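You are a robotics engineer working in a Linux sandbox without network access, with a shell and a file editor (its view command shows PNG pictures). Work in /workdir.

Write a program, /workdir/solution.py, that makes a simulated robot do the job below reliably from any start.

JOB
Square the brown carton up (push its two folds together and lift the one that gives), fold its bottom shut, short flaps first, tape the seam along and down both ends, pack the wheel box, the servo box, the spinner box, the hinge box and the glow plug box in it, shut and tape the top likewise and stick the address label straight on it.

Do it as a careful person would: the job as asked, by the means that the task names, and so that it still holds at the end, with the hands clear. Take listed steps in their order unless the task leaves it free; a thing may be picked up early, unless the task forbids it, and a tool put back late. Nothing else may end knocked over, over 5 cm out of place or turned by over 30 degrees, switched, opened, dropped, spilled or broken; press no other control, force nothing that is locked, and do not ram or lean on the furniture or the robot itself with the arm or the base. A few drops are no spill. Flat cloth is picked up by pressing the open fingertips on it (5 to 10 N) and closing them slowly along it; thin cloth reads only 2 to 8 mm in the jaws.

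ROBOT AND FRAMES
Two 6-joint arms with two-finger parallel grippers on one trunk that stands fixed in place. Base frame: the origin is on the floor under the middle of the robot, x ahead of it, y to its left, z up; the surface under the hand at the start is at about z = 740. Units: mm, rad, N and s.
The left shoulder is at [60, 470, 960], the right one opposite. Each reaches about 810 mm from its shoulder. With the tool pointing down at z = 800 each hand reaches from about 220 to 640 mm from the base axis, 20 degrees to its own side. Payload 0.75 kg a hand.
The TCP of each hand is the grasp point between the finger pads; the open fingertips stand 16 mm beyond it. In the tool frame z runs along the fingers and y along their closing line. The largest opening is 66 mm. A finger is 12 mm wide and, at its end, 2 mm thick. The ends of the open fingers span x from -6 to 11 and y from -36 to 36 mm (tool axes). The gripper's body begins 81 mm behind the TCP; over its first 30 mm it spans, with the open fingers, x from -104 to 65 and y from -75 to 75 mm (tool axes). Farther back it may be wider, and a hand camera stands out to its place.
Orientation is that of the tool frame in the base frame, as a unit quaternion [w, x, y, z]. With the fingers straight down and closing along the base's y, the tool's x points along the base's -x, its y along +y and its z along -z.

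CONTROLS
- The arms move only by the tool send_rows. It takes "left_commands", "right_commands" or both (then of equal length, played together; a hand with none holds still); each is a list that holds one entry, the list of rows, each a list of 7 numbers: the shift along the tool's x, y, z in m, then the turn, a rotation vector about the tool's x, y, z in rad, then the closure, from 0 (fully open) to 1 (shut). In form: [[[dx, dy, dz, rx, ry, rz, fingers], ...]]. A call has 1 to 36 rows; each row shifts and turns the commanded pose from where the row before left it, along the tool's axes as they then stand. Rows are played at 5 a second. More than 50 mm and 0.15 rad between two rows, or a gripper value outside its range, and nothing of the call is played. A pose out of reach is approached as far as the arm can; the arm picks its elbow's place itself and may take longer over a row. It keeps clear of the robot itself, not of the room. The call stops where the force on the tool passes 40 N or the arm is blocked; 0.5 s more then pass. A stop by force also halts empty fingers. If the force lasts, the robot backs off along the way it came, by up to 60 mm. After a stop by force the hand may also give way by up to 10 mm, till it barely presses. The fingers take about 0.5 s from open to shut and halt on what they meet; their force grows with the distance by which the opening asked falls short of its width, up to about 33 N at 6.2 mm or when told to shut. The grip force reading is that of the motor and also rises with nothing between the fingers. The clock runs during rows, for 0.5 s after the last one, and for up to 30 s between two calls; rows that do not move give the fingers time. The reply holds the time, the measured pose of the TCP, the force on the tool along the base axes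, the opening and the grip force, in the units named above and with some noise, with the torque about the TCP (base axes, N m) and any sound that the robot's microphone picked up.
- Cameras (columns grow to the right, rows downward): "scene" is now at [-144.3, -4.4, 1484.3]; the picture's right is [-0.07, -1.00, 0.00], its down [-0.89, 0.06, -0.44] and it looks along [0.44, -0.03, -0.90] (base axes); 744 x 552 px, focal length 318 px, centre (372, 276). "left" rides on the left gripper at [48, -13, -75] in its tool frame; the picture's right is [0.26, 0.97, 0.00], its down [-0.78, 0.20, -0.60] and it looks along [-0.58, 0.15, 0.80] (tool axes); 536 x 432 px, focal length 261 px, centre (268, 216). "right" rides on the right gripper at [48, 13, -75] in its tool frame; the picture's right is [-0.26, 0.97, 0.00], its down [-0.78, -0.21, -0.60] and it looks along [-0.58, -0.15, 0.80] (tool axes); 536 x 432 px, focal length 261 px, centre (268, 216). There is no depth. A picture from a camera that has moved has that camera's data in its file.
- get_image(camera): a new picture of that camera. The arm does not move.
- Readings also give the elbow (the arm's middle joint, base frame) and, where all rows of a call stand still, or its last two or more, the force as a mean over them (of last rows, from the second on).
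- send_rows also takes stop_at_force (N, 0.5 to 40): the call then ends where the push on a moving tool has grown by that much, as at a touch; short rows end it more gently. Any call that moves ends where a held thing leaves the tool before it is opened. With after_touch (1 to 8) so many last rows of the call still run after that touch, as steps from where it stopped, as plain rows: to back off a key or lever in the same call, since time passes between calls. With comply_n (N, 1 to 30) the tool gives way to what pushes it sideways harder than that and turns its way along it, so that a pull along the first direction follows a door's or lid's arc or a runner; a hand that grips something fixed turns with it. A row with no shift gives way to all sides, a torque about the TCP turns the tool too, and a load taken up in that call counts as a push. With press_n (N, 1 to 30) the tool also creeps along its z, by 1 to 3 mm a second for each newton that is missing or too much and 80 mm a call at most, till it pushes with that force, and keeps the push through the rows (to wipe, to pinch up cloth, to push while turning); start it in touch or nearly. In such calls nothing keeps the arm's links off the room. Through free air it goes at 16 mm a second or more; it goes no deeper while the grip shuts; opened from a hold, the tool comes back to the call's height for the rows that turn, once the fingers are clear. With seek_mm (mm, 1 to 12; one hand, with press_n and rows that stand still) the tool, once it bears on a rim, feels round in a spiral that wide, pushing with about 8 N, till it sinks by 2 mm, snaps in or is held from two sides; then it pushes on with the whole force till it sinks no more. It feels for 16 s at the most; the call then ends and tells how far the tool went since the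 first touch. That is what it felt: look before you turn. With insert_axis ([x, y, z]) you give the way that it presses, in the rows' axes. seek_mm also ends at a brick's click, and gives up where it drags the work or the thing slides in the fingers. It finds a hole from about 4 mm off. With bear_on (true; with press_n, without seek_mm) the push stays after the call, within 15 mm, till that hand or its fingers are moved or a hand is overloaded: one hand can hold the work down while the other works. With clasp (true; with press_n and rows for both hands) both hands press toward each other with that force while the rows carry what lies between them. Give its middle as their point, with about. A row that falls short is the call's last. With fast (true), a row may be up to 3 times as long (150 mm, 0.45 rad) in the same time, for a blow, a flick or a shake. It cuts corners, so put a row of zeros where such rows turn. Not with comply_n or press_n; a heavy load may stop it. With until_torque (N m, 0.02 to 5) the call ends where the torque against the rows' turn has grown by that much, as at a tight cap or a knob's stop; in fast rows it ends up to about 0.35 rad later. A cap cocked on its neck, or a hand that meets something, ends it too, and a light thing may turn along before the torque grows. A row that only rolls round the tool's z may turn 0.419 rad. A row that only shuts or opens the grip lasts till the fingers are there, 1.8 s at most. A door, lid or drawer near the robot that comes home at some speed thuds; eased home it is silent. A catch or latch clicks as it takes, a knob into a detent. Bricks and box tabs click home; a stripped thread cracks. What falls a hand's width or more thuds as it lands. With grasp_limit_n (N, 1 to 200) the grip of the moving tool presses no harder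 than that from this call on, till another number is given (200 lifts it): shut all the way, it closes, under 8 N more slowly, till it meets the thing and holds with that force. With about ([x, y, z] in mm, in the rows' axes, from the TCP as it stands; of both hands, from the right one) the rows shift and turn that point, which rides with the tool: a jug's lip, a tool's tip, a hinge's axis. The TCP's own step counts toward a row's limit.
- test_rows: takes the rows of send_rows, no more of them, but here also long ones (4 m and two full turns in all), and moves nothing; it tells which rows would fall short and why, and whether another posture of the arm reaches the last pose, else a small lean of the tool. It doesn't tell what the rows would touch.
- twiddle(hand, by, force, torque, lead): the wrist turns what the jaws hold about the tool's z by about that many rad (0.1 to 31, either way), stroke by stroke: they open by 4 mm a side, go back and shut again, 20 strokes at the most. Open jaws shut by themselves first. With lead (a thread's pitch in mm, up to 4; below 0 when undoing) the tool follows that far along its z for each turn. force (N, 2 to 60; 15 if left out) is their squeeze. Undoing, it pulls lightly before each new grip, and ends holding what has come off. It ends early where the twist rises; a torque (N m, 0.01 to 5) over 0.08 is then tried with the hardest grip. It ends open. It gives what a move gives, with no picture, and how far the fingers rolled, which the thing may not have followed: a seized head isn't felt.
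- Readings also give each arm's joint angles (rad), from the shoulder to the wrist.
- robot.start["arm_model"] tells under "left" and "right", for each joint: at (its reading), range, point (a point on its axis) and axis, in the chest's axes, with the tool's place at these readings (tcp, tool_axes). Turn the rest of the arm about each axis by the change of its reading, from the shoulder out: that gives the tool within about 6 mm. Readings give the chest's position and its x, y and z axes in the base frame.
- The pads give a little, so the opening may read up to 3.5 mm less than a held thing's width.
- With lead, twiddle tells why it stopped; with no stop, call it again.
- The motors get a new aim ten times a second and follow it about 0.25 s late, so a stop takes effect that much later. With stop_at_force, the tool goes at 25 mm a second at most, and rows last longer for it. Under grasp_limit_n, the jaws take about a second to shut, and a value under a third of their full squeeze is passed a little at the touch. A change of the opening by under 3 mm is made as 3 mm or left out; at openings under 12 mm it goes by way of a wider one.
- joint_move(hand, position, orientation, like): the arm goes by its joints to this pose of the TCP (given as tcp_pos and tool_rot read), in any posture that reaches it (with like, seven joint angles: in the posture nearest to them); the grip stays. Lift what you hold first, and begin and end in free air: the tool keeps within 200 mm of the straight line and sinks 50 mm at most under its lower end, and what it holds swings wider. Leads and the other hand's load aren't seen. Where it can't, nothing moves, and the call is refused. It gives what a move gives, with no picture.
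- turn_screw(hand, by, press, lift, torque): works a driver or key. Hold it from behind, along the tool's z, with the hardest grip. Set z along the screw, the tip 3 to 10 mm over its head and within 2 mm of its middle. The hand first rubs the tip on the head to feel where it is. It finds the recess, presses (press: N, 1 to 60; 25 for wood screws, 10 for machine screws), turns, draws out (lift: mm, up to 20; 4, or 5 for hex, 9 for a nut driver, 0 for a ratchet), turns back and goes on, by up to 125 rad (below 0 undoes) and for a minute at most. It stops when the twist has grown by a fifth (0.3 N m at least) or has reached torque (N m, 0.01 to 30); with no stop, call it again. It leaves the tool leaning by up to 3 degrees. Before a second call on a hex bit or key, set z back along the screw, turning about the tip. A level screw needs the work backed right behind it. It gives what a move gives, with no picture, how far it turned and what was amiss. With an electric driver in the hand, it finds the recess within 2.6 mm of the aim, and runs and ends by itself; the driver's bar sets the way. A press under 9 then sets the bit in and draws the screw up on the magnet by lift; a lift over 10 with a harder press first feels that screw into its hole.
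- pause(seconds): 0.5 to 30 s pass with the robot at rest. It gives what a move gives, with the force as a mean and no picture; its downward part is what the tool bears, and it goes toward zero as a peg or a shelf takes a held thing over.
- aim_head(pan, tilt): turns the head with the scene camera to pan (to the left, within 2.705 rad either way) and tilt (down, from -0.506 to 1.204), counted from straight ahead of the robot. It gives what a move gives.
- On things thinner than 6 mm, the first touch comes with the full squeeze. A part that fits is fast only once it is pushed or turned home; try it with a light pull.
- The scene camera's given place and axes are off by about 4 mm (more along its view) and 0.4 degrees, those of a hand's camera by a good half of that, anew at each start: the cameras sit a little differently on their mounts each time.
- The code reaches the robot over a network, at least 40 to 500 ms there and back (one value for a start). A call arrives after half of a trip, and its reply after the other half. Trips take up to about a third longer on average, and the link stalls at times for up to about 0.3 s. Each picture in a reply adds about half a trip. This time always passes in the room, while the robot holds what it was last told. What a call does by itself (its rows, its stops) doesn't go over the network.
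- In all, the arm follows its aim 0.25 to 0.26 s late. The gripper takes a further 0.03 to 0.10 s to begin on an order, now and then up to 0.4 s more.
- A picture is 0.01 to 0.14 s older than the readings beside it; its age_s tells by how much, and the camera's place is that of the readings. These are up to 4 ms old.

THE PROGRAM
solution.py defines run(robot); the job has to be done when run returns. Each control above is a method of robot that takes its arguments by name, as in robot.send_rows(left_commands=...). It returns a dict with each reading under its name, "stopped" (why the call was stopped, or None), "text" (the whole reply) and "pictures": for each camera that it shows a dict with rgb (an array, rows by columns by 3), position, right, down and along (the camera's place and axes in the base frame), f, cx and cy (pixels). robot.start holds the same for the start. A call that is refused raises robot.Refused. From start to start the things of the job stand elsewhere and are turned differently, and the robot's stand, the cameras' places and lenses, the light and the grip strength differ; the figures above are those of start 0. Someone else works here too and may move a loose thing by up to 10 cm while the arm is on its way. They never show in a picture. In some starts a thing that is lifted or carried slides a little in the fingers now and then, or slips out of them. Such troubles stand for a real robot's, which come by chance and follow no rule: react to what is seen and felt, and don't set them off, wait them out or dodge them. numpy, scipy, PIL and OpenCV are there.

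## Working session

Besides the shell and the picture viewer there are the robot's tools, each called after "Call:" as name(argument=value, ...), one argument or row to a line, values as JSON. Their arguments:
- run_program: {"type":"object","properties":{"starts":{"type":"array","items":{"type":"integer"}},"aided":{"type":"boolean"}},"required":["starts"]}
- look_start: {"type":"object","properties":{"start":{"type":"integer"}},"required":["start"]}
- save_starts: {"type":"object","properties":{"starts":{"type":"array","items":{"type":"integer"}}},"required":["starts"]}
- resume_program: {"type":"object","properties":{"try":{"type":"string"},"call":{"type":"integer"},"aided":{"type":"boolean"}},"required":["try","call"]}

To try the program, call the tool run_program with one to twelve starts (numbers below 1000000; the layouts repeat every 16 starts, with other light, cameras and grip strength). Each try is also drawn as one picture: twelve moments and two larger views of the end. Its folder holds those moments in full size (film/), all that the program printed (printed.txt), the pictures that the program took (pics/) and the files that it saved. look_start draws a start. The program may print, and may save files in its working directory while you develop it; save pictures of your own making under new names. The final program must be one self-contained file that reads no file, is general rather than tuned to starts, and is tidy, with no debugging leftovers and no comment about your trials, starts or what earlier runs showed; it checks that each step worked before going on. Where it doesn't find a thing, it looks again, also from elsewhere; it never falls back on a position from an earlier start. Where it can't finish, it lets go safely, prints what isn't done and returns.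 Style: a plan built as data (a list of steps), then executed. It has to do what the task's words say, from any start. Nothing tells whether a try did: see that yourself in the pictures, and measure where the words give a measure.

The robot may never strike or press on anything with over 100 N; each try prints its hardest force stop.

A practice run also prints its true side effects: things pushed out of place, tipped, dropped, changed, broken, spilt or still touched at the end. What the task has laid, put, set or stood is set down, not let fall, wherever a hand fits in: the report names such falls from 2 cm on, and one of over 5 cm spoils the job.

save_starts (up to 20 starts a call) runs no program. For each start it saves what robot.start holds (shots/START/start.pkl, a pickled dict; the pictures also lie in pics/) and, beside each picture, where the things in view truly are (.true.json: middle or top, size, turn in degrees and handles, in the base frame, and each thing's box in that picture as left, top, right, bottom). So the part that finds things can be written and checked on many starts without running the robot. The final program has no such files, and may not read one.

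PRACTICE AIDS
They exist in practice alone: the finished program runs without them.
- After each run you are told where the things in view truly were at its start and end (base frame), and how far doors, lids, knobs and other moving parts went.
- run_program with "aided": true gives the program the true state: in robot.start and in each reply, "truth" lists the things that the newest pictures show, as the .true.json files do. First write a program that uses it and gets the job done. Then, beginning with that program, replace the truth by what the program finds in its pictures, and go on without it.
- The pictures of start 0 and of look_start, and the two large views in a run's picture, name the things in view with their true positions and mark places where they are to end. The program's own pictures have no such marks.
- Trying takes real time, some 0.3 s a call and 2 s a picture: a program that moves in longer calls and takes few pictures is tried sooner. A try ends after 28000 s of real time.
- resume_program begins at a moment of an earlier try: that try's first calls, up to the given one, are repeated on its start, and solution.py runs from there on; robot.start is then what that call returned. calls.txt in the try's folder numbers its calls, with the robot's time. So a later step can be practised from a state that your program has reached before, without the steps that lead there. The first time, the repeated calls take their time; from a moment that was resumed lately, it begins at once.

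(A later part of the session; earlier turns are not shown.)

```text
truly, at the start (base frame, mm): brown carton middle [363.0, -101.0, 742.0], turned -84.0 degrees; wheel box middle [461.0, 102.0, 753.0], turned -90.0 degrees; brown carton inside top [318.0, -105.0, 818.0], turned -84.0 degrees; servo box middle [334.0, 187.0, 755.0], turned 63.0 degrees; spinner box middle [586.0, 213.0, 760.0], turned 110.0 degrees; hinge box middle [451.0, 233.0, 750.0], turned 142.0 degrees; glow plug box middle [338.0, 284.0, 751.0], turned 50.0 degrees; address label middle [497.0, -424.0, 815.0], turned -90.0 degrees; brown carton left wall middle [359.0, -66.0, 748.0], turned to 2.0 degrees (shut 90.0, open 0.0); brown carton left bottom flap middle [275.0, -75.0, 748.0], turned to 0.0 degrees (shut 90.0, open 0.0); brown carton front bottom flap middle [274.0, -110.0, 742.0], turned to 0.0 degrees (shut 90.0, open 0.0); brown carton back wall middle [378.0, -250.0, 751.0], turned to 178.0 degrees (shut 90.0, open 0.0); brown carton back bottom flap middle [290.0, -259.0, 751.0], turned to 0.0 degrees (shut 90.0, open 0.0); brown carton left top flap middle [444.0, -57.0, 748.0], turned to 0.0 degrees (shut 90.0, open 0.0); brown carton front top flap middle [451.0, -91.0, 742.0], turned to 0.0 degrees (shut 90.0, open 0.0); brown carton back top flap middle [467.0, -240.0, 751.0], turned to 0.0 degrees (shut 90.0, open 0.0)
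truly, at the end (base frame, mm): brown carton middle [436.0, -25.0, 792.0], turned -43.0 degrees; address label middle [364.0, -109.0, 845.0], turned 47.0 degrees; label feeder middle [523.0, -424.0, 777.0], turned -90.0 degrees; brown carton right top flap middle [438.0, -135.0, 839.0], turned to 90.0 degrees (shut 90.0, open 0.0); brown carton back top flap middle [362.0, -114.0, 843.0], turned to 90.2 degrees (shut 90.0, open 0.0); blue tape gun middle [453.0, -613.0, 769.0], turned 8.0 degrees; brown carton back wall middle [336.0, -141.0, 792.0], turned to 92.6 degrees (shut 90.0, open 0.0); brown carton right wall middle [467.0, -160.0, 792.0], turned to 87.4 degrees (shut 90.0, open 0.0); brown carton front top flap middle [410.0, -53.0, 843.0], turned to 90.3 degrees (shut 90.0, open 0.0)
truly, parts that move: brown carton left wall turns from 90 (shut) to 0 (open) degrees: 2 at the start, 2 to 135 on the way, 87.4 at the end; brown carton left bottom flap turns from 90 (shut) to 0 (open) degrees: 0 at the start, 0 to 156.7 on the way, 89.9 at the end; brown carton front bottom flap turns from 90 (shut) to 0 (open) degrees: 0 at the start, -1.2 to 90.4 on the way, 90 at the end; brown carton back wall turns from 90 (shut) to 0 (open) degrees: 178 at the start, 45 to 178 on the way, 92.6 at the end; brown carton back bottom flap turns from 90 (shut) to 0 (open) degrees: 0 at the start, -4.7 to 90.4 on the way, 90 at the end; brown carton left top flap turns from 90 (shut) to 0 (open) degrees: 0 at the start, -0.8 to 149.2 on the way, 90.5 at the end; brown carton front top flap turns from 90 (shut) to 0 (open) degrees: 0 at the start, -40.1 to 90.3 on the way, 90.3 at the end; brown carton back top flap turns from 90 (shut) to 0 (open) degrees: 0 at the start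, -44.1 to 90.3 on the way, 90.2 at the end

start 22: the program ran to its end; ended at 441 s after 176 calls; force stops 0; side effects: none; picture: runs/070_start22/film.png
truly, at the start (base frame, mm): brown carton middle [406.0, -128.0, 742.0], turned -71.0 degrees; wheel box middle [417.0, 308.0, 753.0], turned -128.0 degrees; brown carton inside top [364.0, -142.0, 818.0], turned -71.0 degrees; servo box middle [466.0, 155.0, 755.0], turned -146.0 degrees; spinner box middle [543.0, 48.0, 760.0], turned -139.0 degrees; hinge box middle [659.0, 113.0, 750.0], turned 92.0 degrees; glow plug box middle [432.0, 55.0, 751.0], turned 72.0 degrees; address label middle [646.0, -467.0, 815.0], turned -93.0 degrees; brown carton left bottom flap middle [314.0, -123.0, 748.0], turned to 0.0 degrees (shut 90.0, open 0.0); brown carton front bottom flap middle [322.0, -157.0, 742.0], turned to 0.0 degrees (shut 90.0, open 0.0); brown carton left wall middle [394.0, -95.0, 748.0], turned to 2.0 degrees (shut 90.0, open 0.0); brown carton left top flap middle [475.0, -66.0, 748.0], turned to 0.0 degrees (shut 90.0, open 0.0); brown carton back bottom flap middle [372.0, -298.0, 751.0], turned to 0.0 degrees (shut 90.0, open 0.0); brown carton back wall middle [456.0, -269.0, 751.0], turned to 178.0 degrees (shut 90.0, open 0.0); brown carton front top flap middle [490.0, -98.0, 742.0], turned to 0.0 degrees (shut 90.0, open 0.0); brown carton back top flap middle [539.0, -240.0, 751.0], turned to 0.0 degrees (shut 90.0, open 0.0)
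truly, at the end (base frame, mm): brown carton middle [435.0, -429.0, 742.0], turned 92.0 degrees; wheel box middle [417.0, 308.0, 753.0], turned -128.0 degrees; brown carton inside top [480.0, -427.0, 818.0], turned 92.0 degrees; servo box middle [341.0, 364.0, 755.0], turned -129.0 degrees; spinner box middle [537.0, 234.0, 760.0], turned -124.0 degrees; hinge box middle [659.0, 113.0, 750.0], turned 92.0 degrees; glow plug box middle [539.0, 343.0, 751.0], turned 105.0 degrees; address label middle [646.0, -467.0, 815.0], turned -93.0 degrees; brown carton back top flap middle [346.0, -426.0, 896.0], turned to -0.5 degrees (shut 90.0, open 0.0); brown carton back wall middle [435.0, -422.0, 895.0], turned to 92.6 degrees (shut 90.0, open 0.0); brown carton right top flap middle [346.0, -318.0, 818.0], turned to 1.3 degrees (shut 90.0, open 0.0); brown carton back bottom flap middle [508.0, -419.0, 865.0], turned to 52.9 degrees (shut 90.0, open 0.0); brown carton left top flap middle [355.0, -540.0, 819.0], turned to 1.1 degrees (shut 90.0, open 0.0); brown carton right wall middle [430.0, -313.0, 819.0], turned to 87.4 degrees (shut 90.0, open 0.0); brown carton left wall middle [439.0, -537.0, 819.0], turned to 87.4 degrees (shut 90.0, open 0.0); brown carton left bottom flap middle [485.0, -497.0, 817.0], turned to 90.2 degrees (shut 90.0, open 0.0)
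truly, parts that move: brown carton left bottom flap turns from 90 (shut) to 0 (open) degrees: 0 at the start, 0 to 152.5 on the way, 90.2 at the end; brown carton front bottom flap turns from 90 (shut) to 0 (open) degrees: 0 at the start, 0 to 90.3 on the way, 38.1 at the end; brown carton left wall turns from 90 (shut) to 0 (open) degrees: 2 at the start, 2 to 135 on the way, 87.4 at the end; brown carton left top flap turns from 90 (shut) to 0 (open) degrees: 0 at the start, 0 to 1.4 on the way, 1.1 at the end; brown carton back bottom flap turns from 90 (shut) to 0 (open) degrees: 0 at the start, -5.6 to 90.6 on the way, 52.9 at the end; brown carton back wall turns from 90 (shut) to 0 (open) degrees: 178 at the start, 45 to 178 on the way, 92.6 at the end; brown carton front top flap turns from 90 (shut) to 0 (open) degrees: 0 at the start, -1.3 to 5.2 on the way, 0.6 at the end; brown carton back top flap turns from 90 (shut) to 0 (open) degrees: 0 at the start, -1.2 to 0 on the way, -0.5 at the end

start 23: the program ran to its end; ended at 495 s after 202 calls; force stops 0; side effects: none; picture: runs/070_start23/film.png
truly, at the start (base frame, mm): brown carton middle [420.0, 40.0, 742.0], turned -90.0 degrees; wheel box middle [530.0, 240.0, 753.0], turned 9.0 degrees; brown carton inside top [375.0, 40.0, 818.0], turned -90.0 degrees; servo box middle [312.0, 287.0, 755.0], turned -175.0 degrees; spinner box middle [565.0, 348.0, 760.0], turned -172.0 degrees; hinge box middle [464.0, 398.0, 750.0], turned -10.0 degrees; glow plug box middle [349.0, 394.0, 751.0], turned -132.0 degrees; address label middle [555.0, -325.0, 815.0], turned -90.0 degrees; brown carton back bottom flap middle [331.0, -110.0, 751.0], turned to 0.0 degrees (shut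 90.0, open 0.0); brown carton back wall middle [420.0, -110.0, 751.0], turned to 178.0 degrees (shut 90.0, open 0.0); brown carton front bottom flap middle [331.0, 40.0, 742.0], turned to 0.0 degrees (shut 90.0, open 0.0); brown carton left bottom flap middle [335.0, 75.0, 748.0], turned to 0.0 degrees (shut 90.0, open 0.0); brown carton left wall middle [420.0, 75.0, 748.0], turned to 2.0 degrees (shut 90.0, open 0.0); brown carton back top flap middle [509.0, -110.0, 751.0], turned to 0.0 degrees (shut 90.0, open 0.0); carton leaflet middle [627.0, -15.0, 885.0], turned -90.0 degrees; brown carton front top flap middle [509.0, 40.0, 742.0], turned to 0.0 degrees (shut 90.0, open 0.0)
truly, at the end (base frame, mm): brown carton middle [321.0, -138.0, 866.0], turned -40.0 degrees; wheel box middle [530.0, 240.0, 753.0], turned 9.0 degrees; brown carton inside top [370.0, -79.0, 911.0], turned -40.0 degrees; servo box middle [312.0, 287.0, 755.0], turned -175.0 degrees; spinner box middle [565.0, 348.0, 760.0], turned -172.0 degrees; hinge box middle [464.0, 398.0, 750.0], turned -10.0 degrees; glow plug box middle [349.0, 394.0, 751.0], turned -132.0 degrees; address label middle [555.0, -325.0, 815.0], turned -90.0 degrees; brown carton front bottom flap middle [345.0, -108.0, 917.0], turned to 90.1 degrees (shut 90.0, open 0.0); brown carton right bottom flap middle [430.0, -127.0, 911.0], turned to 92.7 degrees (shut 90.0, open 0.0); blue tape gun middle [469.0, -473.0, 769.0], turned 3.0 degrees; brown carton right wall middle [458.0, -152.0, 866.0], turned to 87.8 degrees (shut 90.0, open 0.0); brown carton back bottom flap middle [399.0, -53.0, 917.0], turned to 90.4 degrees (shut 90.0, open 0.0); label feeder middle [581.0, -325.0, 777.0], turned -90.0 degrees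; brown carton front top flap middle [322.0, -137.0, 778.0], turned to 1.2 degrees (shut 90.0, open 0.0); brown carton left bottom flap middle [315.0, -34.0, 912.0], turned to 91.8 degrees (shut 90.0, open 0.0)
truly, parts that move: brown carton back bottom flap turns from 90 (shut) to 0 (open) degrees: 0 at the start, -6 to 90.4 on the way, 90.4 at the end; brown carton back wall turns from 90 (shut) to 0 (open) degrees: 178 at the start, 45 to 178 on the way, 92.2 at the end; brown carton front bottom flap turns from 90 (shut) to 0 (open) degrees: 0 at the start, -0.6 to 90.3 on the way, 90.1 at the end; brown carton left bottom flap turns from 90 (shut) to 0 (open) degrees: 0 at the start, 0 to 153.8 on the way, 91.8 at the end; brown carton left wall turns from 90 (shut) to 0 (open) degrees: 2 at the start, 2 to 135 on the way, 87.8 at the end; brown carton back top flap turns from 90 (shut) to 0 (open) degrees: 0 at the start, 0 to 1.8 on the way, 1.2 at the end; brown carton front top flap turns from 90 (shut) to 0 (open) degrees: 0 at the start, 0 to 1.4 on the way, 1.2 at the end; brown carton left top flap turns from 90 (shut) to 0 (open) degrees: 0 at the start, 0 to 0 on the way, 0 at the end

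start 24: the program ran to its end; ended at 233 s after 104 calls; force stops 0; side effects: none; picture: runs/070_start24/film.png
truly, at the start (base frame, mm): wheel box middle [488.0, 238.0, 753.0], turned -33.0 degrees; brown carton inside top [312.0, 13.0, 818.0], turned -74.0 degrees; servo box middle [343.0, 236.0, 755.0], turned 139.0 degrees; spinner box middle [595.0, 265.0, 760.0], turned 92.0 degrees; hinge box middle [504.0, 377.0, 750.0], turned 44.0 degrees; glow plug box middle [312.0, 368.0, 751.0], turned 53.0 degrees; address label middle [477.0, -310.0, 815.0], turned -92.0 degrees; brown carton back wall middle [397.0, -118.0, 751.0], turned to 178.0 degrees (shut 90.0, open 0.0); brown carton back bottom flap middle [311.0, -143.0, 751.0], turned to 0.0 degrees (shut 90.0, open 0.0); brown carton front bottom flap middle [269.0, 1.0, 742.0], turned to 0.0 degrees (shut 90.0, open 0.0); brown carton back top flap middle [482.0, -93.0, 751.0], turned to 0.0 degrees (shut 90.0, open 0.0); brown carton left wall middle [345.0, 59.0, 748.0], turned to 2.0 degrees (shut 90.0, open 0.0); brown carton left bottom flap middle [263.0, 36.0, 748.0], turned to 0.0 degrees (shut 90.0, open 0.0); brown carton front top flap middle [440.0, 51.0, 742.0], turned to 0.0 degrees (shut 90.0, open 0.0); brown carton left top flap middle [426.0, 83.0, 748.0], turned to 0.0 degrees (shut 90.0, open 0.0); carton leaflet middle [627.0, -15.0, 885.0], turned -90.0 degrees
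truly, at the end (base frame, mm): brown carton middle [377.0, 17.0, 742.0], turned -84.0 degrees; wheel box middle [486.0, 274.0, 753.0], turned -28.0 degrees; servo box middle [399.0, 339.0, 755.0], turned 156.0 degrees; spinner box middle [595.0, 265.0, 760.0], turned 92.0 degrees; hinge box middle [504.0, 377.0, 750.0], turned 44.0 degrees; glow plug box middle [312.0, 368.0, 751.0], turned 53.0 degrees; address label middle [477.0, -310.0, 815.0], turned -92.0 degrees; label feeder middle [503.0, -310.0, 777.0], turned -92.0 degrees; blue tape gun middle [504.0, -502.0, 769.0], turned 8.0 degrees; brown carton left top flap middle [450.0, 137.0, 819.0], turned to 0.0 degrees (shut 90.0, open 0.0); brown carton left bottom flap middle [281.0, 119.0, 819.0], turned to 0.0 degrees (shut 90.0, open 0.0); brown carton right bottom flap middle [304.0, -103.0, 818.0], turned to -0.0 degrees (shut 90.0, open 0.0); brown carton right wall middle [388.0, -94.0, 819.0], turned to 89.6 degrees (shut 90.0, open 0.0); brown carton back wall middle [377.0, 16.0, 895.0], turned to 90.4 degrees (shut 90.0, open 0.0)
truly, parts that move: brown carton back wall turns from 90 (shut) to 0 (open) degrees: 178 at the start, 45 to 178 on the way, 90.4 at the end; brown carton back bottom flap turns from 90 (shut) to 0 (open) degrees: 0 at the start, -6.8 to 0 on the way, -0 at the end; brown carton front bottom flap turns from 90 (shut) to 0 (open) degrees: 0 at the start, 0 to 0.4 on the way, 0.4 at the end; brown carton back top flap turns from 90 (shut) to 0 (open) degrees: 0 at the start, 0 to 0 on the way, 0 at the end; brown carton left wall turns from 90 (shut) to 0 (open) degrees: 2 at the start, 2 to 135 on the way, 89.6 at the end; brown carton left bottom flap turns from 90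 (shut) to 0 (open) degrees: 0 at the start, 0 to 0 on the way, 0 at the end; brown carton front top flap turns from 90 (shut) to 0 (open) degrees: 0 at the start, 0 to 0.5 on the way, 0.5 at the end; brown carton left top flap turns from 90 (shut) to 0 (open) degrees: 0 at the start, 0 to 0 on the way, 0 at the end

start 26: the program ran to its end; ended at 440 s after 167 calls; force stops 0; side effects: sc carton is still touched; picture: runs/070_start26/film.png
truly, at the start (base frame, mm): wheel box middle [396.0, 140.0, 753.0], turned 118.0 degrees; brown carton inside top [472.0, -41.0, 818.0], turned -87.0 degrees; servo box middle [444.0, 253.0, 755.0], turned -134.0 degrees; spinner box middle [536.0, 239.0, 760.0], turned 52.0 degrees; hinge box middle [637.0, 283.0, 750.0], turned 144.0 degrees; glow plug box middle [529.0, 126.0, 751.0], turned 36.0 degrees; address label middle [607.0, -408.0, 815.0], turned -101.0 degrees; brown carton left bottom flap middle [429.0, -8.0, 748.0], turned to 0.0 degrees (shut 90.0, open 0.0); brown carton front bottom flap middle [427.0, -44.0, 742.0], turned to 0.0 degrees (shut 90.0, open 0.0); brown carton left wall middle [514.0, -3.0, 748.0], turned to 2.0 degrees (shut 90.0, open 0.0); brown carton back bottom flap middle [436.0, -193.0, 751.0], turned to 0.0 degrees (shut 90.0, open 0.0); brown carton left top flap middle [599.0, 2.0, 748.0], turned to 0.0 degrees (shut 90.0, open 0.0); brown carton back wall middle [525.0, -188.0, 751.0], turned to 178.0 degrees (shut 90.0, open 0.0); brown carton front top flap middle [605.0, -33.0, 742.0], turned to 0.0 degrees (shut 90.0, open 0.0)
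truly, at the end (base frame, mm): brown carton middle [257.0, -118.0, 846.0], turned -42.0 degrees; wheel box middle [390.0, 351.0, 753.0], turned 143.0 degrees; brown carton inside top [294.0, -60.0, 902.0], turned -42.0 degrees; servo box middle [455.0, 417.0, 755.0], turned -111.0 degrees; spinner box middle [542.0, 261.0, 760.0], turned 55.0 degrees; hinge box middle [637.0, 283.0, 750.0], turned 144.0 degrees; glow plug box middle [499.0, 327.0, 751.0], turned 55.0 degrees; address label middle [607.0, -408.0, 815.0], turned -101.0 degrees; brown carton right bottom flap middle [350.0, -110.0, 917.0], turned to 92.6 degrees (shut 90.0, open 0.0); brown carton right wall middle [389.0, -135.0, 881.0], turned to 88.5 degrees (shut 90.0, open 0.0); brown carton front bottom flap middle [253.0, -98.0, 926.0], turned to 42.9 degrees (shut 90.0, open 0.0); brown carton right top flap middle [410.0, -136.0, 799.0], turned to 0.0 degrees (shut 90.0, open 0.0); brown carton back bottom flap middle [319.0, -28.0, 939.0], turned to 53.3 degrees (shut 90.0, open 0.0); label feeder middle [633.0, -413.0, 777.0], turned -101.0 degrees; brown carton front top flap middle [281.0, -117.0, 760.0], turned to 1.3 degrees (shut 90.0, open 0.0); blue tape gun middle [572.0, -571.0, 769.0], turned -2.0 degrees
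truly, parts that move: brown carton left bottom flap turns from 90 (shut) to 0 (open) degrees: 0 at the start, 0 to 155.5 on the way, 93 at the end; brown carton front bottom flap turns from 90 (shut) to 0 (open) degrees: 0 at the start, -0.5 to 90.4 on the way, 42.9 at the end; brown carton left wall turns from 90 (shut) to 0 (open) degrees: 2 at the start, 2 to 134.4 on the way, 88.5 at the end; brown carton back bottom flap turns from 90 (shut) to 0 (open) degrees: 0 at the start, -6.1 to 90.4 on the way, 53.3 at the end; brown carton left top flap turns from 90 (shut) to 0 (open) degrees: 0 at the start, 0 to 1.3 on the way, 1.3 at the end; brown carton back wall turns from 90 (shut) to 0 (open) degrees: 178 at the start, 45.6 to 178 on the way, 91.5 at the end; brown carton front top flap turns from 90 (shut) to 0 (open) degrees: 0 at the start, 0 to 1.7 on the way, 1.3 at the end; brown carton back top flap turns from 90 (shut) to 0 (open) degrees: 0 at the start, -0.2 to 3.3 on the way, 0.3 at the end

start 27: the program ran to its end; ended at 341 s after 166 calls; force stops 0; side effects: none; picture: runs/070_start27/film.png
truly, at the start (base frame, mm): brown carton middle [420.0, -10.0, 742.0], turned -90.0 degrees; wheel box middle [415.0, 152.0, 753.0], turned 17.0 degrees; brown carton inside top [375.0, -10.0, 818.0], turned -90.0 degrees; servo box middle [301.0, 141.0, 755.0], turned 99.0 degrees; spinner box middle [399.0, 339.0, 760.0], turned -35.0 degrees; hinge box middle [558.0, 328.0, 750.0], turned 60.0 degrees; glow plug box middle [283.0, 345.0, 751.0], turned -114.0 degrees; address label middle [555.0, -375.0, 815.0], turned -90.0 degrees; brown carton front bottom flap middle [331.0, -10.0, 742.0], turned to 0.0 degrees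 (shut 90.0, open 0.0); brown carton left bottom flap middle [335.0, 25.0, 748.0], turned to 0.0 degrees (shut 90.0, open 0.0); brown carton back bottom flap middle [331.0, -160.0, 751.0], turned to 0.0 degrees (shut 90.0, open 0.0); brown carton left wall middle [420.0, 25.0, 748.0], turned to 2.0 degrees (shut 90.0, open 0.0); brown carton back wall middle [420.0, -160.0, 751.0], turned to 178.0 degrees (shut 90.0, open 0.0); brown carton left top flap middle [505.0, 25.0, 748.0], turned to 0.0 degrees (shut 90.0, open 0.0); carton leaflet middle [627.0, -65.0, 885.0], turned -90.0 degrees; brown carton front top flap middle [509.0, -10.0, 742.0], turned to 0.0 degrees (shut 90.0, open 0.0)
truly, at the end (base frame, mm): brown carton middle [329.0, -359.0, 873.0], turned -166.0 degrees; wheel box middle [487.0, 202.0, 753.0], turned 45.0 degrees; brown carton inside top [321.0, -325.0, 792.0], turned -166.0 degrees; servo box middle [356.0, 246.0, 755.0], turned 115.0 degrees; spinner box middle [399.0, 339.0, 760.0], turned -35.0 degrees; hinge box middle [558.0, 328.0, 750.0], turned 60.0 degrees; glow plug box middle [283.0, 345.0, 751.0], turned -114.0 degrees; address label middle [555.0, -375.0, 815.0], turned -90.0 degrees; brown carton front top flap middle [317.0, -307.0, 945.0], turned to 1.1 degrees (shut 90.0, open 0.0); brown carton left top flap middle [408.0, -224.0, 896.0], turned to 0.1 degrees (shut 90.0, open 0.0); brown carton left wall middle [420.0, -273.0, 828.0], turned to 87.4 degrees (shut 90.0, open 0.0); brown carton front bottom flap middle [335.0, -381.0, 795.0], turned to 46.9 degrees (shut 90.0, open 0.0); brown carton left bottom flap middle [390.0, -310.0, 791.0], turned to 90.1 degrees (shut 90.0, open 0.0); label feeder middle [581.0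, -375.0, 777.0], turned -90.0 degrees; brown carton right top flap middle [191.0, -278.0, 897.0], turned to 0.8 degrees (shut 90.0, open 0.0); blue tape gun middle [384.0, -527.0, 769.0], turned -43.0 degrees
truly, parts that move: brown carton front bottom flap turns from 90 (shut) to 0 (open) degrees: 0 at the start, 0 to 90.4 on the way, 46.9 at the end; brown carton left bottom flap turns from 90 (shut) to 0 (open) degrees: 0 at the start, 0 to 154.5 on the way, 90.1 at the end; brown carton back bottom flap turns from 90 (shut) to 0 (open) degrees: 0 at the start, -5.2 to 90.4 on the way, 54.5 at the end; brown carton left wall turns from 90 (shut) to 0 (open) degrees: 2 at the start, 2 to 135 on the way, 87.4 at the end; brown carton back wall turns from 90 (shut) to 0 (open) degrees: 178 at the start, 45 to 178 on the way, 92.6 at the end; brown carton left top flap turns from 90 (shut) to 0 (open) degrees: 0 at the start, 0 to 0.1 on the way, 0.1 at the end; brown carton front top flap turns from 90 (shut) to 0 (open) degrees: 0 at the start, 0 to 1.9 on the way, 1.1 at the end; brown carton back top flap turns from 90 (shut) to 0 (open) degrees: 0 at the start, 0 to 5.2 on the way, 3.3 at the end
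The right hand could not be taken clear: a move was cut short: stopped in row 16 (right hand): the held thing left the tool; the commanded pose is now the measured one.

start 28: the program ran to its end; ended at 322 s after 154 calls; force stops 1, the hardest at 40 N; side effects: sc gun is still touched; picture: runs/070_start28/film.png
truly, at the start (base frame, mm): brown carton middle [473.0, 3.0, 742.0], turned -93.0 degrees; wheel box middle [507.0, 196.0, 753.0], turned -73.0 degrees; brown carton inside top [428.0, 5.0, 818.0], turned -93.0 degrees; servo box middle [511.0, 380.0, 755.0], turned 103.0 degrees; spinner box middle [401.0, 241.0, 760.0], turned -103.0 degrees; hinge box middle [705.0, 275.0, 750.0], turned -126.0 degrees; glow plug box middle [503.0, 285.0, 751.0], turned -10.0 degrees; address label middle [671.0, -352.0, 815.0], turned -91.0 degrees; brown carton back bottom flap middle [375.0, -141.0, 751.0], turned to 0.0 degrees (shut 90.0, open 0.0); brown carton back wall middle [463.0, -147.0, 751.0], turned to 178.0 degrees (shut 90.0, open 0.0); brown carton front bottom flap middle [384.0, 8.0, 742.0], turned to 0.0 degrees (shut 90.0, open 0.0); brown carton left bottom flap middle [390.0, 43.0, 748.0], turned to 0.0 degrees (shut 90.0, open 0.0); brown carton left wall middle [475.0, 38.0, 748.0], turned to 2.0 degrees (shut 90.0, open 0.0); brown carton back top flap middle [552.0, -152.0, 751.0], turned to 0.0 degrees (shut 90.0, open 0.0); brown carton front top flap middle [561.0, -3.0, 742.0], turned to 0.0 degrees (shut 90.0, open 0.0); brown carton left top flap middle [559.0, 33.0, 748.0], turned to 0.0 degrees (shut 90.0, open 0.0)
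truly, at the end (base frame, mm): brown carton middle [395.0, 94.0, 866.0], turned -77.0 degrees; wheel box middle [387.0, 362.0, 753.0], turned -60.0 degrees; brown carton inside top [470.0, 111.0, 911.0], turned -77.0 degrees; servo box middle [511.0, 380.0, 755.0], turned 103.0 degrees; spinner box middle [433.0, 465.0, 760.0], turned -67.0 degrees; hinge box middle [705.0, 275.0, 750.0], turned -126.0 degrees; glow plug box middle [503.0, 285.0, 751.0], turned -10.0 degrees; address label middle [671.0, -352.0, 815.0], turned -91.0 degrees; blue tape gun middle [527.0, -68.0, 967.0], turned -117.0 degrees; brown carton right bottom flap middle [488.0, 37.0, 911.0], turned to 93.5 degrees (shut 90.0, open 0.0); brown carton right wall middle [495.0, -1.0, 866.0], turned to 87.4 degrees (shut 90.0, open 0.0); brown carton back bottom flap middle [516.0, 115.0, 940.0], turned to 53.3 degrees (shut 90.0, open 0.0); brown carton front bottom flap middle [425.0, 101.0, 940.0], turned to 53.3 degrees (shut 90.0, open 0.0); brown carton back wall middle [546.0, 122.0, 866.0], turned to 92.6 degrees (shut 90.0, open 0.0); brown carton left bottom flap middle [453.0, 180.0, 911.0], turned to 93.1 degrees (shut 90.0, open 0.0); carton leaflet middle [727.0, -65.0, 885.0], turned -90.0 degrees
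truly, parts that move: brown carton back bottom flap turns from 90 (shut) to 0 (open) degrees: 0 at the start, -6.3 to 90.4 on the way, 53.3 at the end; brown carton back wall turns from 90 (shut) to 0 (open) degrees: 178 at the start, 45 to 178 on the way, 92.6 at the end; brown carton front bottom flap turns from 90 (shut) to 0 (open) degrees: 0 at the start, 0 to 90.4 on the way, 53.3 at the end; brown carton left bottom flap turns from 90 (shut) to 0 (open) degrees: 0 at the start, 0 to 156.8 on the way, 93.1 at the end; brown carton left wall turns from 90 (shut) to 0 (open) degrees: 2 at the start, 2 to 135 on the way, 87.4 at the end; brown carton back top flap turns from 90 (shut) to 0 (open) degrees: 0 at the start, 0 to 3.6 on the way, 0.7 at the end; brown carton front top flap turns from 90 (shut) to 0 (open) degrees: 0 at the start, -2.1 to 2 on the way, 0 at the end; brown carton left top flap turns from 90 (shut) to 0 (open) degrees: 0 at the start, 0 to 1.2 on the way, 1.1 at the end
The right hand could not be taken clear: a move was cut short: stopped in row 4 (right hand): the force on the tool passed its limit at 40 N (the readings are from after the stop); the commanded pose is now the measured one.

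start 30: the program ran to its end; ended at 412 s after 156 calls; force stops 1, the hardest at 40 N; side effects: none; picture: runs/070_start30/film.png
truly, at the start (base frame, mm): brown carton middle [450.0, 114.0, 742.0], turned -76.0 degrees; wheel box middle [656.0, 260.0, 753.0], turned -4.0 degrees; brown carton inside top [406.0, 103.0, 818.0], turned -76.0 degrees; servo box middle [417.0, 490.0, 755.0], turned -84.0 degrees; spinner box middle [635.0, 359.0, 760.0], turned -164.0 degrees; hinge box middle [527.0, 392.0, 750.0], turned 118.0 degrees; glow plug box middle [485.0, 292.0, 751.0], turned -8.0 degrees; address label middle [654.0, -303.0, 815.0], turned -93.0 degrees; brown carton back bottom flap middle [400.0, -54.0, 751.0], turned to 0.0 degrees (shut 90.0, open 0.0); brown carton front bottom flap middle [363.0, 92.0, 742.0], turned to 0.0 degrees (shut 90.0, open 0.0); brown carton left bottom flap middle [359.0, 127.0, 748.0], turned to 0.0 degrees (shut 90.0, open 0.0); brown carton back wall middle [486.0, -32.0, 751.0], turned to 178.0 degrees (shut 90.0, open 0.0); brown carton left wall middle [441.0, 148.0, 748.0], turned to 2.0 degrees (shut 90.0, open 0.0); brown carton back top flap middle [572.0, -10.0, 751.0], turned to 0.0 degrees (shut 90.0, open 0.0); brown carton front top flap middle [536.0, 135.0, 742.0], turned to 0.0 degrees (shut 90.0, open 0.0); brown carton left top flap middle [523.0, 168.0, 748.0], turned to 0.0 degrees (shut 90.0, open 0.0)
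truly, at the end (base frame, mm): brown carton middle [393.0, 75.0, 866.0], turned -81.0 degrees; wheel box middle [656.0, 260.0, 753.0], turned -4.0 degrees; servo box middle [417.0, 490.0, 755.0], turned -84.0 degrees; spinner box middle [635.0, 359.0, 760.0], turned -164.0 degrees; hinge box middle [527.0, 392.0, 750.0], turned 118.0 degrees; glow plug box middle [485.0, 292.0, 751.0], turned -8.0 degrees; address label middle [654.0, -303.0, 815.0], turned -93.0 degrees; brown carton left wall middle [452.0, 194.0, 866.0], turned to 87.6 degrees (shut 90.0, open 0.0); brown carton left bottom flap middle [457.0, 156.0, 911.0], turned to 93.5 degrees (shut 90.0, open 0.0); brown carton front bottom flap middle [423.0, 79.0, 940.0], turned to 53.3 degrees (shut 90.0, open 0.0); brown carton left top flap middle [452.0, 194.0, 782.0], turned to 0.0 degrees (shut 90.0, open 0.0); brown carton back bottom flap middle [515.0, 87.0, 940.0], turned to 53.3 degrees (shut 90.0, open 0.0); blue tape gun middle [585.0, -470.0, 769.0], turned 4.0 degrees
truly, parts that move: brown carton back bottom flap turns from 90 (shut) to 0 (open) degrees: 0 at the start, -6.9 to 90.5 on the way, 53.3 at the end; brown carton front bottom flap turns from 90 (shut) to 0 (open) degrees: 0 at the start, 0 to 90.4 on the way, 53.3 at the end; brown carton left bottom flap turns from 90 (shut) to 0 (open) degrees: 0 at the start, 0 to 156.8 on the way, 93.5 at the end; brown carton back wall turns from 90 (shut) to 0 (open) degrees: 178 at the start, 45.3 to 178 on the way, 92.5 at the end; brown carton left wall turns from 90 (shut) to 0 (open) degrees: 2 at the start, 2 to 134.7 on the way, 87.6 at the end; brown carton back top flap turns from 90 (shut) to 0 (open) degrees: 0 at the start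, -1.3 to 5.5 on the way, 1.3 at the end; brown carton front top flap turns from 90 (shut) to 0 (open) degrees: 0 at the start, 0 to 1.8 on the way, 0.6 at the end; brown carton left top flap turns from 90 (shut) to 0 (open) degrees: 0 at the start, 0 to 0 on the way, 0 at the end

start 31: the program ran to its end; ended at 192 s after 81 calls; force stops 0; side effects: none; picture: runs/070_start31/film.png
truly, at the start (base frame, mm): brown carton middle [470.0, 90.0, 742.0], turned -90.0 degrees; wheel box middle [593.0, 424.0, 753.0], turned 84.0 degrees; brown carton inside top [425.0, 90.0, 818.0], turned -90.0 degrees; servo box middle [423.0, 299.0, 755.0], turned -132.0 degrees; spinner box middle [333.0, 334.0, 760.0], turned -58.0 degrees; hinge box middle [342.0, 470.0, 750.0], turned 83.0 degrees; glow plug box middle [435.0, 464.0, 751.0], turned 82.0 degrees; address label middle [605.0, -275.0, 815.0], turned -90.0 degrees; round cowl middle [450.0, -750.0, 784.0], turned -90.0 degrees; speed controller middle [290.0, -750.0, 747.0], turned -90.0 degrees; blue tape gun middle [504.0, -418.0, 769.0], turned 5.0 degrees; standoff middle [299.0, -854.0, 760.0], turned -90.0 degrees; brown carton left bottom flap middle [385.0, 125.0, 748.0], turned to 0.0 degrees (shut 90.0, open 0.0); brown carton left wall middle [470.0, 125.0, 748.0], turned to 2.0 degrees (shut 90.0, open 0.0); brown carton front bottom flap middle [381.0, 90.0, 742.0], turned to 0.0 degrees (shut 90.0, open 0.0); brown carton left top flap middle [555.0, 125.0, 748.0], turned to 0.0 degrees (shut 90.0, open 0.0)
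truly, at the end (base frame, mm): brown carton middle [315.0, -139.0, 866.0], turned -46.0 degrees; wheel box middle [593.0, 424.0, 753.0], turned 84.0 degrees; brown carton inside top [370.0, -86.0, 911.0], turned -46.0 degrees; servo box middle [423.0, 299.0, 755.0], turned -132.0 degrees; spinner box middle [333.0, 334.0, 760.0], turned -58.0 degrees; hinge box middle [342.0, 470.0, 750.0], turned 83.0 degrees; glow plug box middle [435.0, 464.0, 751.0], turned 82.0 degrees; address label middle [605.0, -275.0, 815.0], turned -90.0 degrees; brown carton front bottom flap middle [315.0, -140.0, 955.0], turned to -1.3 degrees (shut 90.0, open 0.0); brown carton right bottom flap middle [425.0, -140.0, 910.0], turned to 94.2 degrees (shut 90.0, open 0.0); brown carton right wall middle [451.0, -168.0, 866.0], turned to 87.4 degrees (shut 90.0, open 0.0); blue tape gun middle [504.0, -418.0, 769.0], turned 5.0 degrees; brown carton right top flap middle [450.0, -169.0, 782.0], turned to -0.0 degrees (shut 90.0, open 0.0); brown carton front top flap middle [315.0, -139.0, 778.0], turned to -0.1 degrees (shut 90.0, open 0.0); brown carton back bottom flap middle [431.0, -37.0, 955.0], turned to -1.3 degrees (shut 90.0, open 0.0); brown carton left bottom flap middle [320.0, -36.0, 911.0], turned to 93.8 degrees (shut 90.0, open 0.0)
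truly, parts that move: brown carton left bottom flap turns from 90 (shut) to 0 (open) degrees: 0 at the start, 0 to 153.2 on the way, 93.8 at the end; brown carton left wall turns from 90 (shut) to 0 (open) degrees: 2 at the start, 2 to 135 on the way, 87.4 at the end; brown carton front bottom flap turns from 90 (shut) to 0 (open) degrees: 0 at the start, -1.4 to 0.2 on the way, -1.3 at the end; brown carton left top flap turns from 90 (shut) to 0 (open) degrees: 0 at the start, 0 to 0 on the way, 0 at the end; brown carton back bottom flap turns from 90 (shut) to 0 (open) degrees: 0 at the start, -5.6 to 7.7 on the way, -1.3 at the end; brown carton back wall turns from 90 (shut) to 0 (open) degrees: 178 at the start, 45 to 178 on the way, 92.6 at the end; brown carton back top flap turns from 90 (shut) to 0 (open) degrees: 0 at the start, 0 to 0 on the way, 0 at the end; brown carton front top flap turns from 90 (shut) to 0 (open) degrees: 0 at the start, -0.1 to 0.3 on the way, -0.1 at the end
```

```bash
cd /workdir; for s in 16 19 20 22 23 24 26 27 28 30 31; do echo "##### $s"; tools/brief 70 $s | grep -vE "heard: rip|TEXT.*age_s" | awk '/TROUBLE|CHECK FAILED|GAVE UP|Traceback|Error/{if(!p){print last; p=1}; print; next} /^==/{last=$0; p=0}' | cut -c1-170 | head -9; done
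```

```text
##### 16
== 4 stand it bottom up (call 68, 134s, cpu 17)
 TROUBLE the fingers have missed the flap
 CHECK FAILED stand it bottom up
 TROUBLE a move was cut short: right hand out of reach, approached as far as the arm can
 TROUBLE a move was cut short: right hand out of reach, approached as far as the arm can
 TROUBLE a move was cut short: right hand out of reach, approached as far as the arm can
 CHECK FAILED stand it bottom up
GAVE UP stand it bottom up a move was cut short: right hand out of reach, approached as far as the arm can
##### 19
== 8 tape the bottom (call 99, 193s, cpu 14)
 CHECK FAILED tape the bottom
 TROUBLE no way is found for the hold beside the seam
 CHECK FAILED tape the bottom
 TROUBLE no way is found for the hold beside the seam
 CHECK FAILED tape the bottom
GAVE UP tape the bottom no way is found for the hold beside the seam
##### 20
== 8 tape the bottom (call 111, 221s, cpu 23)
 TROUBLE a move was cut short: stopped in row 7 (left hand): the force on the tool passed its limit at 42 N (the readings are from after the stop); the commanded pose is 
 CHECK FAILED tape the bottom
 TROUBLE the right arm cannot reach [339 307 1040]
 CHECK FAILED tape the bottom
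 TROUBLE the right arm cannot reach [374 62 1116]
 CHECK FAILED tape the bottom
GAVE UP tape the bottom the right arm cannot reach [374 62 1116]
##### 22
== 8 tape the bottom (call 111, 253s, cpu 15)
 CHECK FAILED tape the bottom
 TROUBLE the carton is not to be seen
 TROUBLE the carton is not to be seen
 TROUBLE the carton is not to be seen
GAVE UP tape the bottom the carton is not to be seen
##### 23
== 10 make sure of the bottom tapes hidden end (call 113, 255s, cpu 17)
 CHECK FAILED make sure of the bottom tapes hidden end
 CHECK FAILED make sure of the bottom tapes hidden end
 CHECK FAILED make sure of the bottom tapes hidden end
GAVE UP make sure of the bottom tapes hidden end it has not worked
##### 24
== 4 stand it bottom up (call 76, 178s, cpu 23)
 TROUBLE the fingers have missed the flap
 CHECK FAILED stand it bottom up
 TROUBLE the fingers have missed the flap
 CHECK FAILED stand it bottom up
 TROUBLE the fingers have missed the flap
 CHECK FAILED stand it bottom up
GAVE UP stand it bottom up the fingers have missed the flap
##### 26
== 8 tape the bottom (call 121, 294s, cpu 16)
 TROUBLE the carton is not to be seen
 TROUBLE the carton is not to be seen
 TROUBLE the carton is not to be seen
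 TROUBLE the carton is not to be seen
 TROUBLE the carton is not to be seen
GAVE UP tape the bottom the carton is not to be seen
##### 27
== 2 make room for the carton (call 34, 38s, cpu 6)
 TROUBLE a move was cut short: stopped in row 3 (left hand): the held thing left the tool; the commanded pose is now the measured one
 CHECK FAILED make room for the carton
== 8 tape the bottom (call 124, 244s, cpu 20)
 TROUBLE the carton is not to be seen
 TROUBLE the carton is not to be seen
 TROUBLE the carton is not to be seen
 TROUBLE the carton is not to be seen
 TROUBLE the carton is not to be seen
##### 28
== 8 tape the bottom (call 102, 211s, cpu 13)
 CHECK FAILED tape the bottom
 TROUBLE no way is found for the hold beside the seam
 CHECK FAILED tape the bottom
 TROUBLE no way is found for the hold beside the seam
 CHECK FAILED tape the bottom
GAVE UP tape the bottom no way is found for the hold beside the seam
 TROUBLE a move was cut short: stopped in row 4 (right hand): the force on the tool passed its limit at 40 N (the readings are from after the stop); the commanded pose is
##### 30
== 3 square the carton up (call 35, 53s, cpu 10)
 TROUBLE a move was cut short: stopped in row 18 (left hand): the force on the tool passed its limit at 40 N (the readings are from after the stop); the commanded pose is
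 CHECK FAILED square the carton up
== 8 tape the bottom (call 99, 254s, cpu 19)
 CHECK FAILED tape the bottom
 TROUBLE no way is found for the hold beside the seam
 CHECK FAILED tape the bottom
 TROUBLE no way is found for the hold beside the seam
 CHECK FAILED tape the bottom
##### 31
== 5 fold the short bottom flaps (call 61, 125s, cpu 14)
 CHECK FAILED fold the short bottom flaps
 CHECK FAILED fold the short bottom flaps
 CHECK FAILED fold the short bottom flaps
GAVE UP fold the short bottom flaps it has not worked
```

```bash
cd /workdir && for s in 19 21; do echo "##### $s"; M=1 W=190 tools/brief 70 $s 8 8 | head -30; done
```

```text
##### 19
== 8 tape the bottom (call 99, 193s, cpu 14)
 way hold_on_both_flaps l {tilt: 50, facing: 1} cost 2.2 slack 0.73 q5 0.44 q3 1.53 {}
 m 100 199s l[322 -53 994] e[0 -0.6 -0.8] 0.3 F[-2 7 -1] w66.0
 m 102 202s l[322 -53 908] e[0.2 -6.2 21.9] 2.7 F[1 -1 15] w66.0
 m 103 203s r[518 -219 1152] e[3.1 0.8 -8.8] 1.6 F[-4 -1 -4] w21.8
 m 104 204s r[518 -219 1083] e[0.5 -1.4 -8.7] 1.5 F[1 0 -1] w21.8
 m 105 205s r[518 -219 1083] e[2.2 -1.4 -8.4] 1.1 F[7 2 -3] w21.8
 m 106 206s r[518 -219 1083] e[1.1 0.7 -6.6] 0.7 F[7 1 -4] w21.8
 TEXT 108 [heard: rip]
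 m 108 215s r[396 -111 1116] e[8.7 -7.9 -0.5] 3.2 F[7 -4 -3] w25.6
 m 109 216s l[322 -33 968] e[0.3 -0.4 -3.6] 0.5 F[2 -7 -2] w66.0
 way hold_beside_the_seam l {lean: 0.6} cost 1.4 slack 0.62 q5 0.84 q3 1.31 {}
 m 110 219s l[407 -48 1032] e[1.6 -1.2 -2.2] 0.4 F[-7 10 2] w0.0
 TEXT 112 [heard: snap]
 m 112 222s l[383 -23 980] e[1.4 2.2 -2.2] 0.2 F[-7 6 -2] w0.0
 m 113 224s l[383 -23 914] e[9.7 -1.3 39.6] 3.8 F[0 7 25] w0.0
 m 115 234s r[140 115 1040] e[-2.7 1.4 -9.4] 2.2 F[4 -13 -5] w21.8
 m 117 244s r[204 59 1102] e[-3 3.1 -6] 1.4 F[-1 2 -7] w21.8
 m 118 245s l[383 -23 980] e[-0.6 1.1 -2.7] 0.4 F[0 0 -4] w0.0
 m 119 248s l[550 69 1139] e[-1.6 -2.6 -2.7] 0.5 F[7 -5 -1] w0.0
 m 121 254s l[330 420 1080] e[-1.1 0.6 1.2] 0.9 F[6 -2 2] w0.0
 m 122 255s r[219 46 1152] e[-5.2 5.1 -4.9] 1.6 F[0 0 -8] w21.8
 m 123 259s r[518 -219 1152] e[1 3.1 0.9] 0.5 F[-8 -4 -8] w21.8
 carton bottom up [384 2] az 82 corner 88 [61 93 90 98] sup 0.94
 tape [91 92 83 98 89 85 95 93 92 94 98 205 113 111]
 CHECK FAILED tape the bottom
 way hold_on_both_flaps l {tilt: 50, facing: 1} cost 1.5 slack 0.77 q5 0.86 q3 1.59 {}
 m 126 263s l[393 66 994] e[-0.2 1.1 -0.8] 0.6 F[-5 5 0] w65.7
 m 128 266s l[393 66 908] e[1.9 -5.4 21.5] 2.3 F[1 0 17] w65.7
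 m 129 269s r[363 -189 1152] e[-1.1 4.9 -1.2] 1.8 F[-3 -7 -8] w21.8
##### 21
== 8 tape the bottom (call 102, 238s, cpu 15)
 way hold_on_both_flaps l {tilt: 50, facing: 1} cost 1.7 slack 0.72 q5 0.49 q3 1.51 {}
 m 103 240s l[341 -110 1095] e[-0.7 -0.4 -3] 0.6 F[6 -7 -2] w65.6
 m 105 244s l[321 -55 994] e[-0.5 -0.9 -1.6] 0.1 F[0 -1 2] w65.6
 m 107 248s l[321 -55 908] e[1.7 -4.2 21.2] 2.2 F[1 -3 15] w65.6
 m 108 249s r[520 -216 1150] e[1 0.4 -7.6] 1.0 F[-3 -1 -6] w21.8
 m 109 250s r[520 -216 1082] e[0 -1.8 -7.4] 1.2 F[1 0 -1] w21.8
 m 110 251s r[520 -216 1082] e[0.8 0.8 -6.3] 0.8 F[2 0 -7] w21.8
 m 111 253s r[520 -216 1082] e[1.2 0.7 -3] 0.8 F[0 1 -8] w21.8
 TEXT 112 [heard: rip, rip, rip]
 TEXT 113 [heard: rip]
 m 113 262s r[396 -112 1114] e[-2 -0.8 12.4] 2.0 F[5 4 5] w21.8
 m 114 263s l[321 -35 968] e[0.3 1.1 -2.7] 0.4 F[1 -6 -1] w65.6
 way hold_beside_the_seam l {lean: 0.6} cost 1.3 slack 0.63 q5 0.80 q3 1.34 {}
 m 115 266s l[378 -51 1027] e[0.6 1.3 -2.4] 0.8 F[1 0 -2] w0.0
 m 117 270s l[380 -23 980] e[0.6 0.8 -3.2] 0.3 F[-7 6 -1] w0.0
 m 118 272s l[380 -23 914] e[2.5 -2.2 14.1] 1.7 F[2 -1 13] w0.0
 TEXT 119 [heard: rip, rip, rip, rip]
 m 120 282s r[134 107 1039] e[-3 1.5 -8.4] 2.7 F[2 -9 -4] w21.8
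 TEXT 121 [heard: rip, rip]
 TEXT 122 [heard: snap]
 m 122 293s r[199 53 1100] e[-6.1 2.2 -8] 1.7 F[0 2 -8] w21.8
 m 123 294s l[380 -23 980] e[1.9 -0.3 -3.8] 0.2 F[-1 0 -4] w0.0
 m 124 297s l[330 420 1080] e[-1 -1.9 2.8] 0.9 F[6 -2 2] w0.0
 m 125 299s r[214 40 1151] e[-6.4 3.2 -6.5] 1.8 F[0 1 -8] w21.8
 m 126 302s r[520 -216 1150] e[-1.9 0.3 1.2] 0.7 F[-7 -1 -6] w21.8
 carton bottom up [371 -95] az 140 corner 86 [90 94 97 96] sup 0.91
 tape [0 0 0 237 237 239 238 239 238 241 242 218 196 193]
```

```bash
cd /workdir && ls runs/070_start19/film | tr '\n' ' '; ls runs/070_start19/*.png | tr '\n' ' ' | sed 's/runs.070_start19.//g'
```

```text
00_0s.png 01_31s.png 02_39s.png 03_66s.png 04_113s.png 05_131s.png 06_167s.png 07_191s.png 08_259s.png 09_283s.png 10_301s.png 11_326s.png film.png v001s.png v018s.png v019s.png v020s.png v021s.png v022l.png v023s.png v024s.png v025s.png v026s.png v027s.png v028s.png v029s.png v030s.png v031s.png v032s.png v033s.png v034r.png v035s.png v036s.png v037s.png v038s.png v039s.png v040s.png v041s.png v042s.png v043s.png 
```

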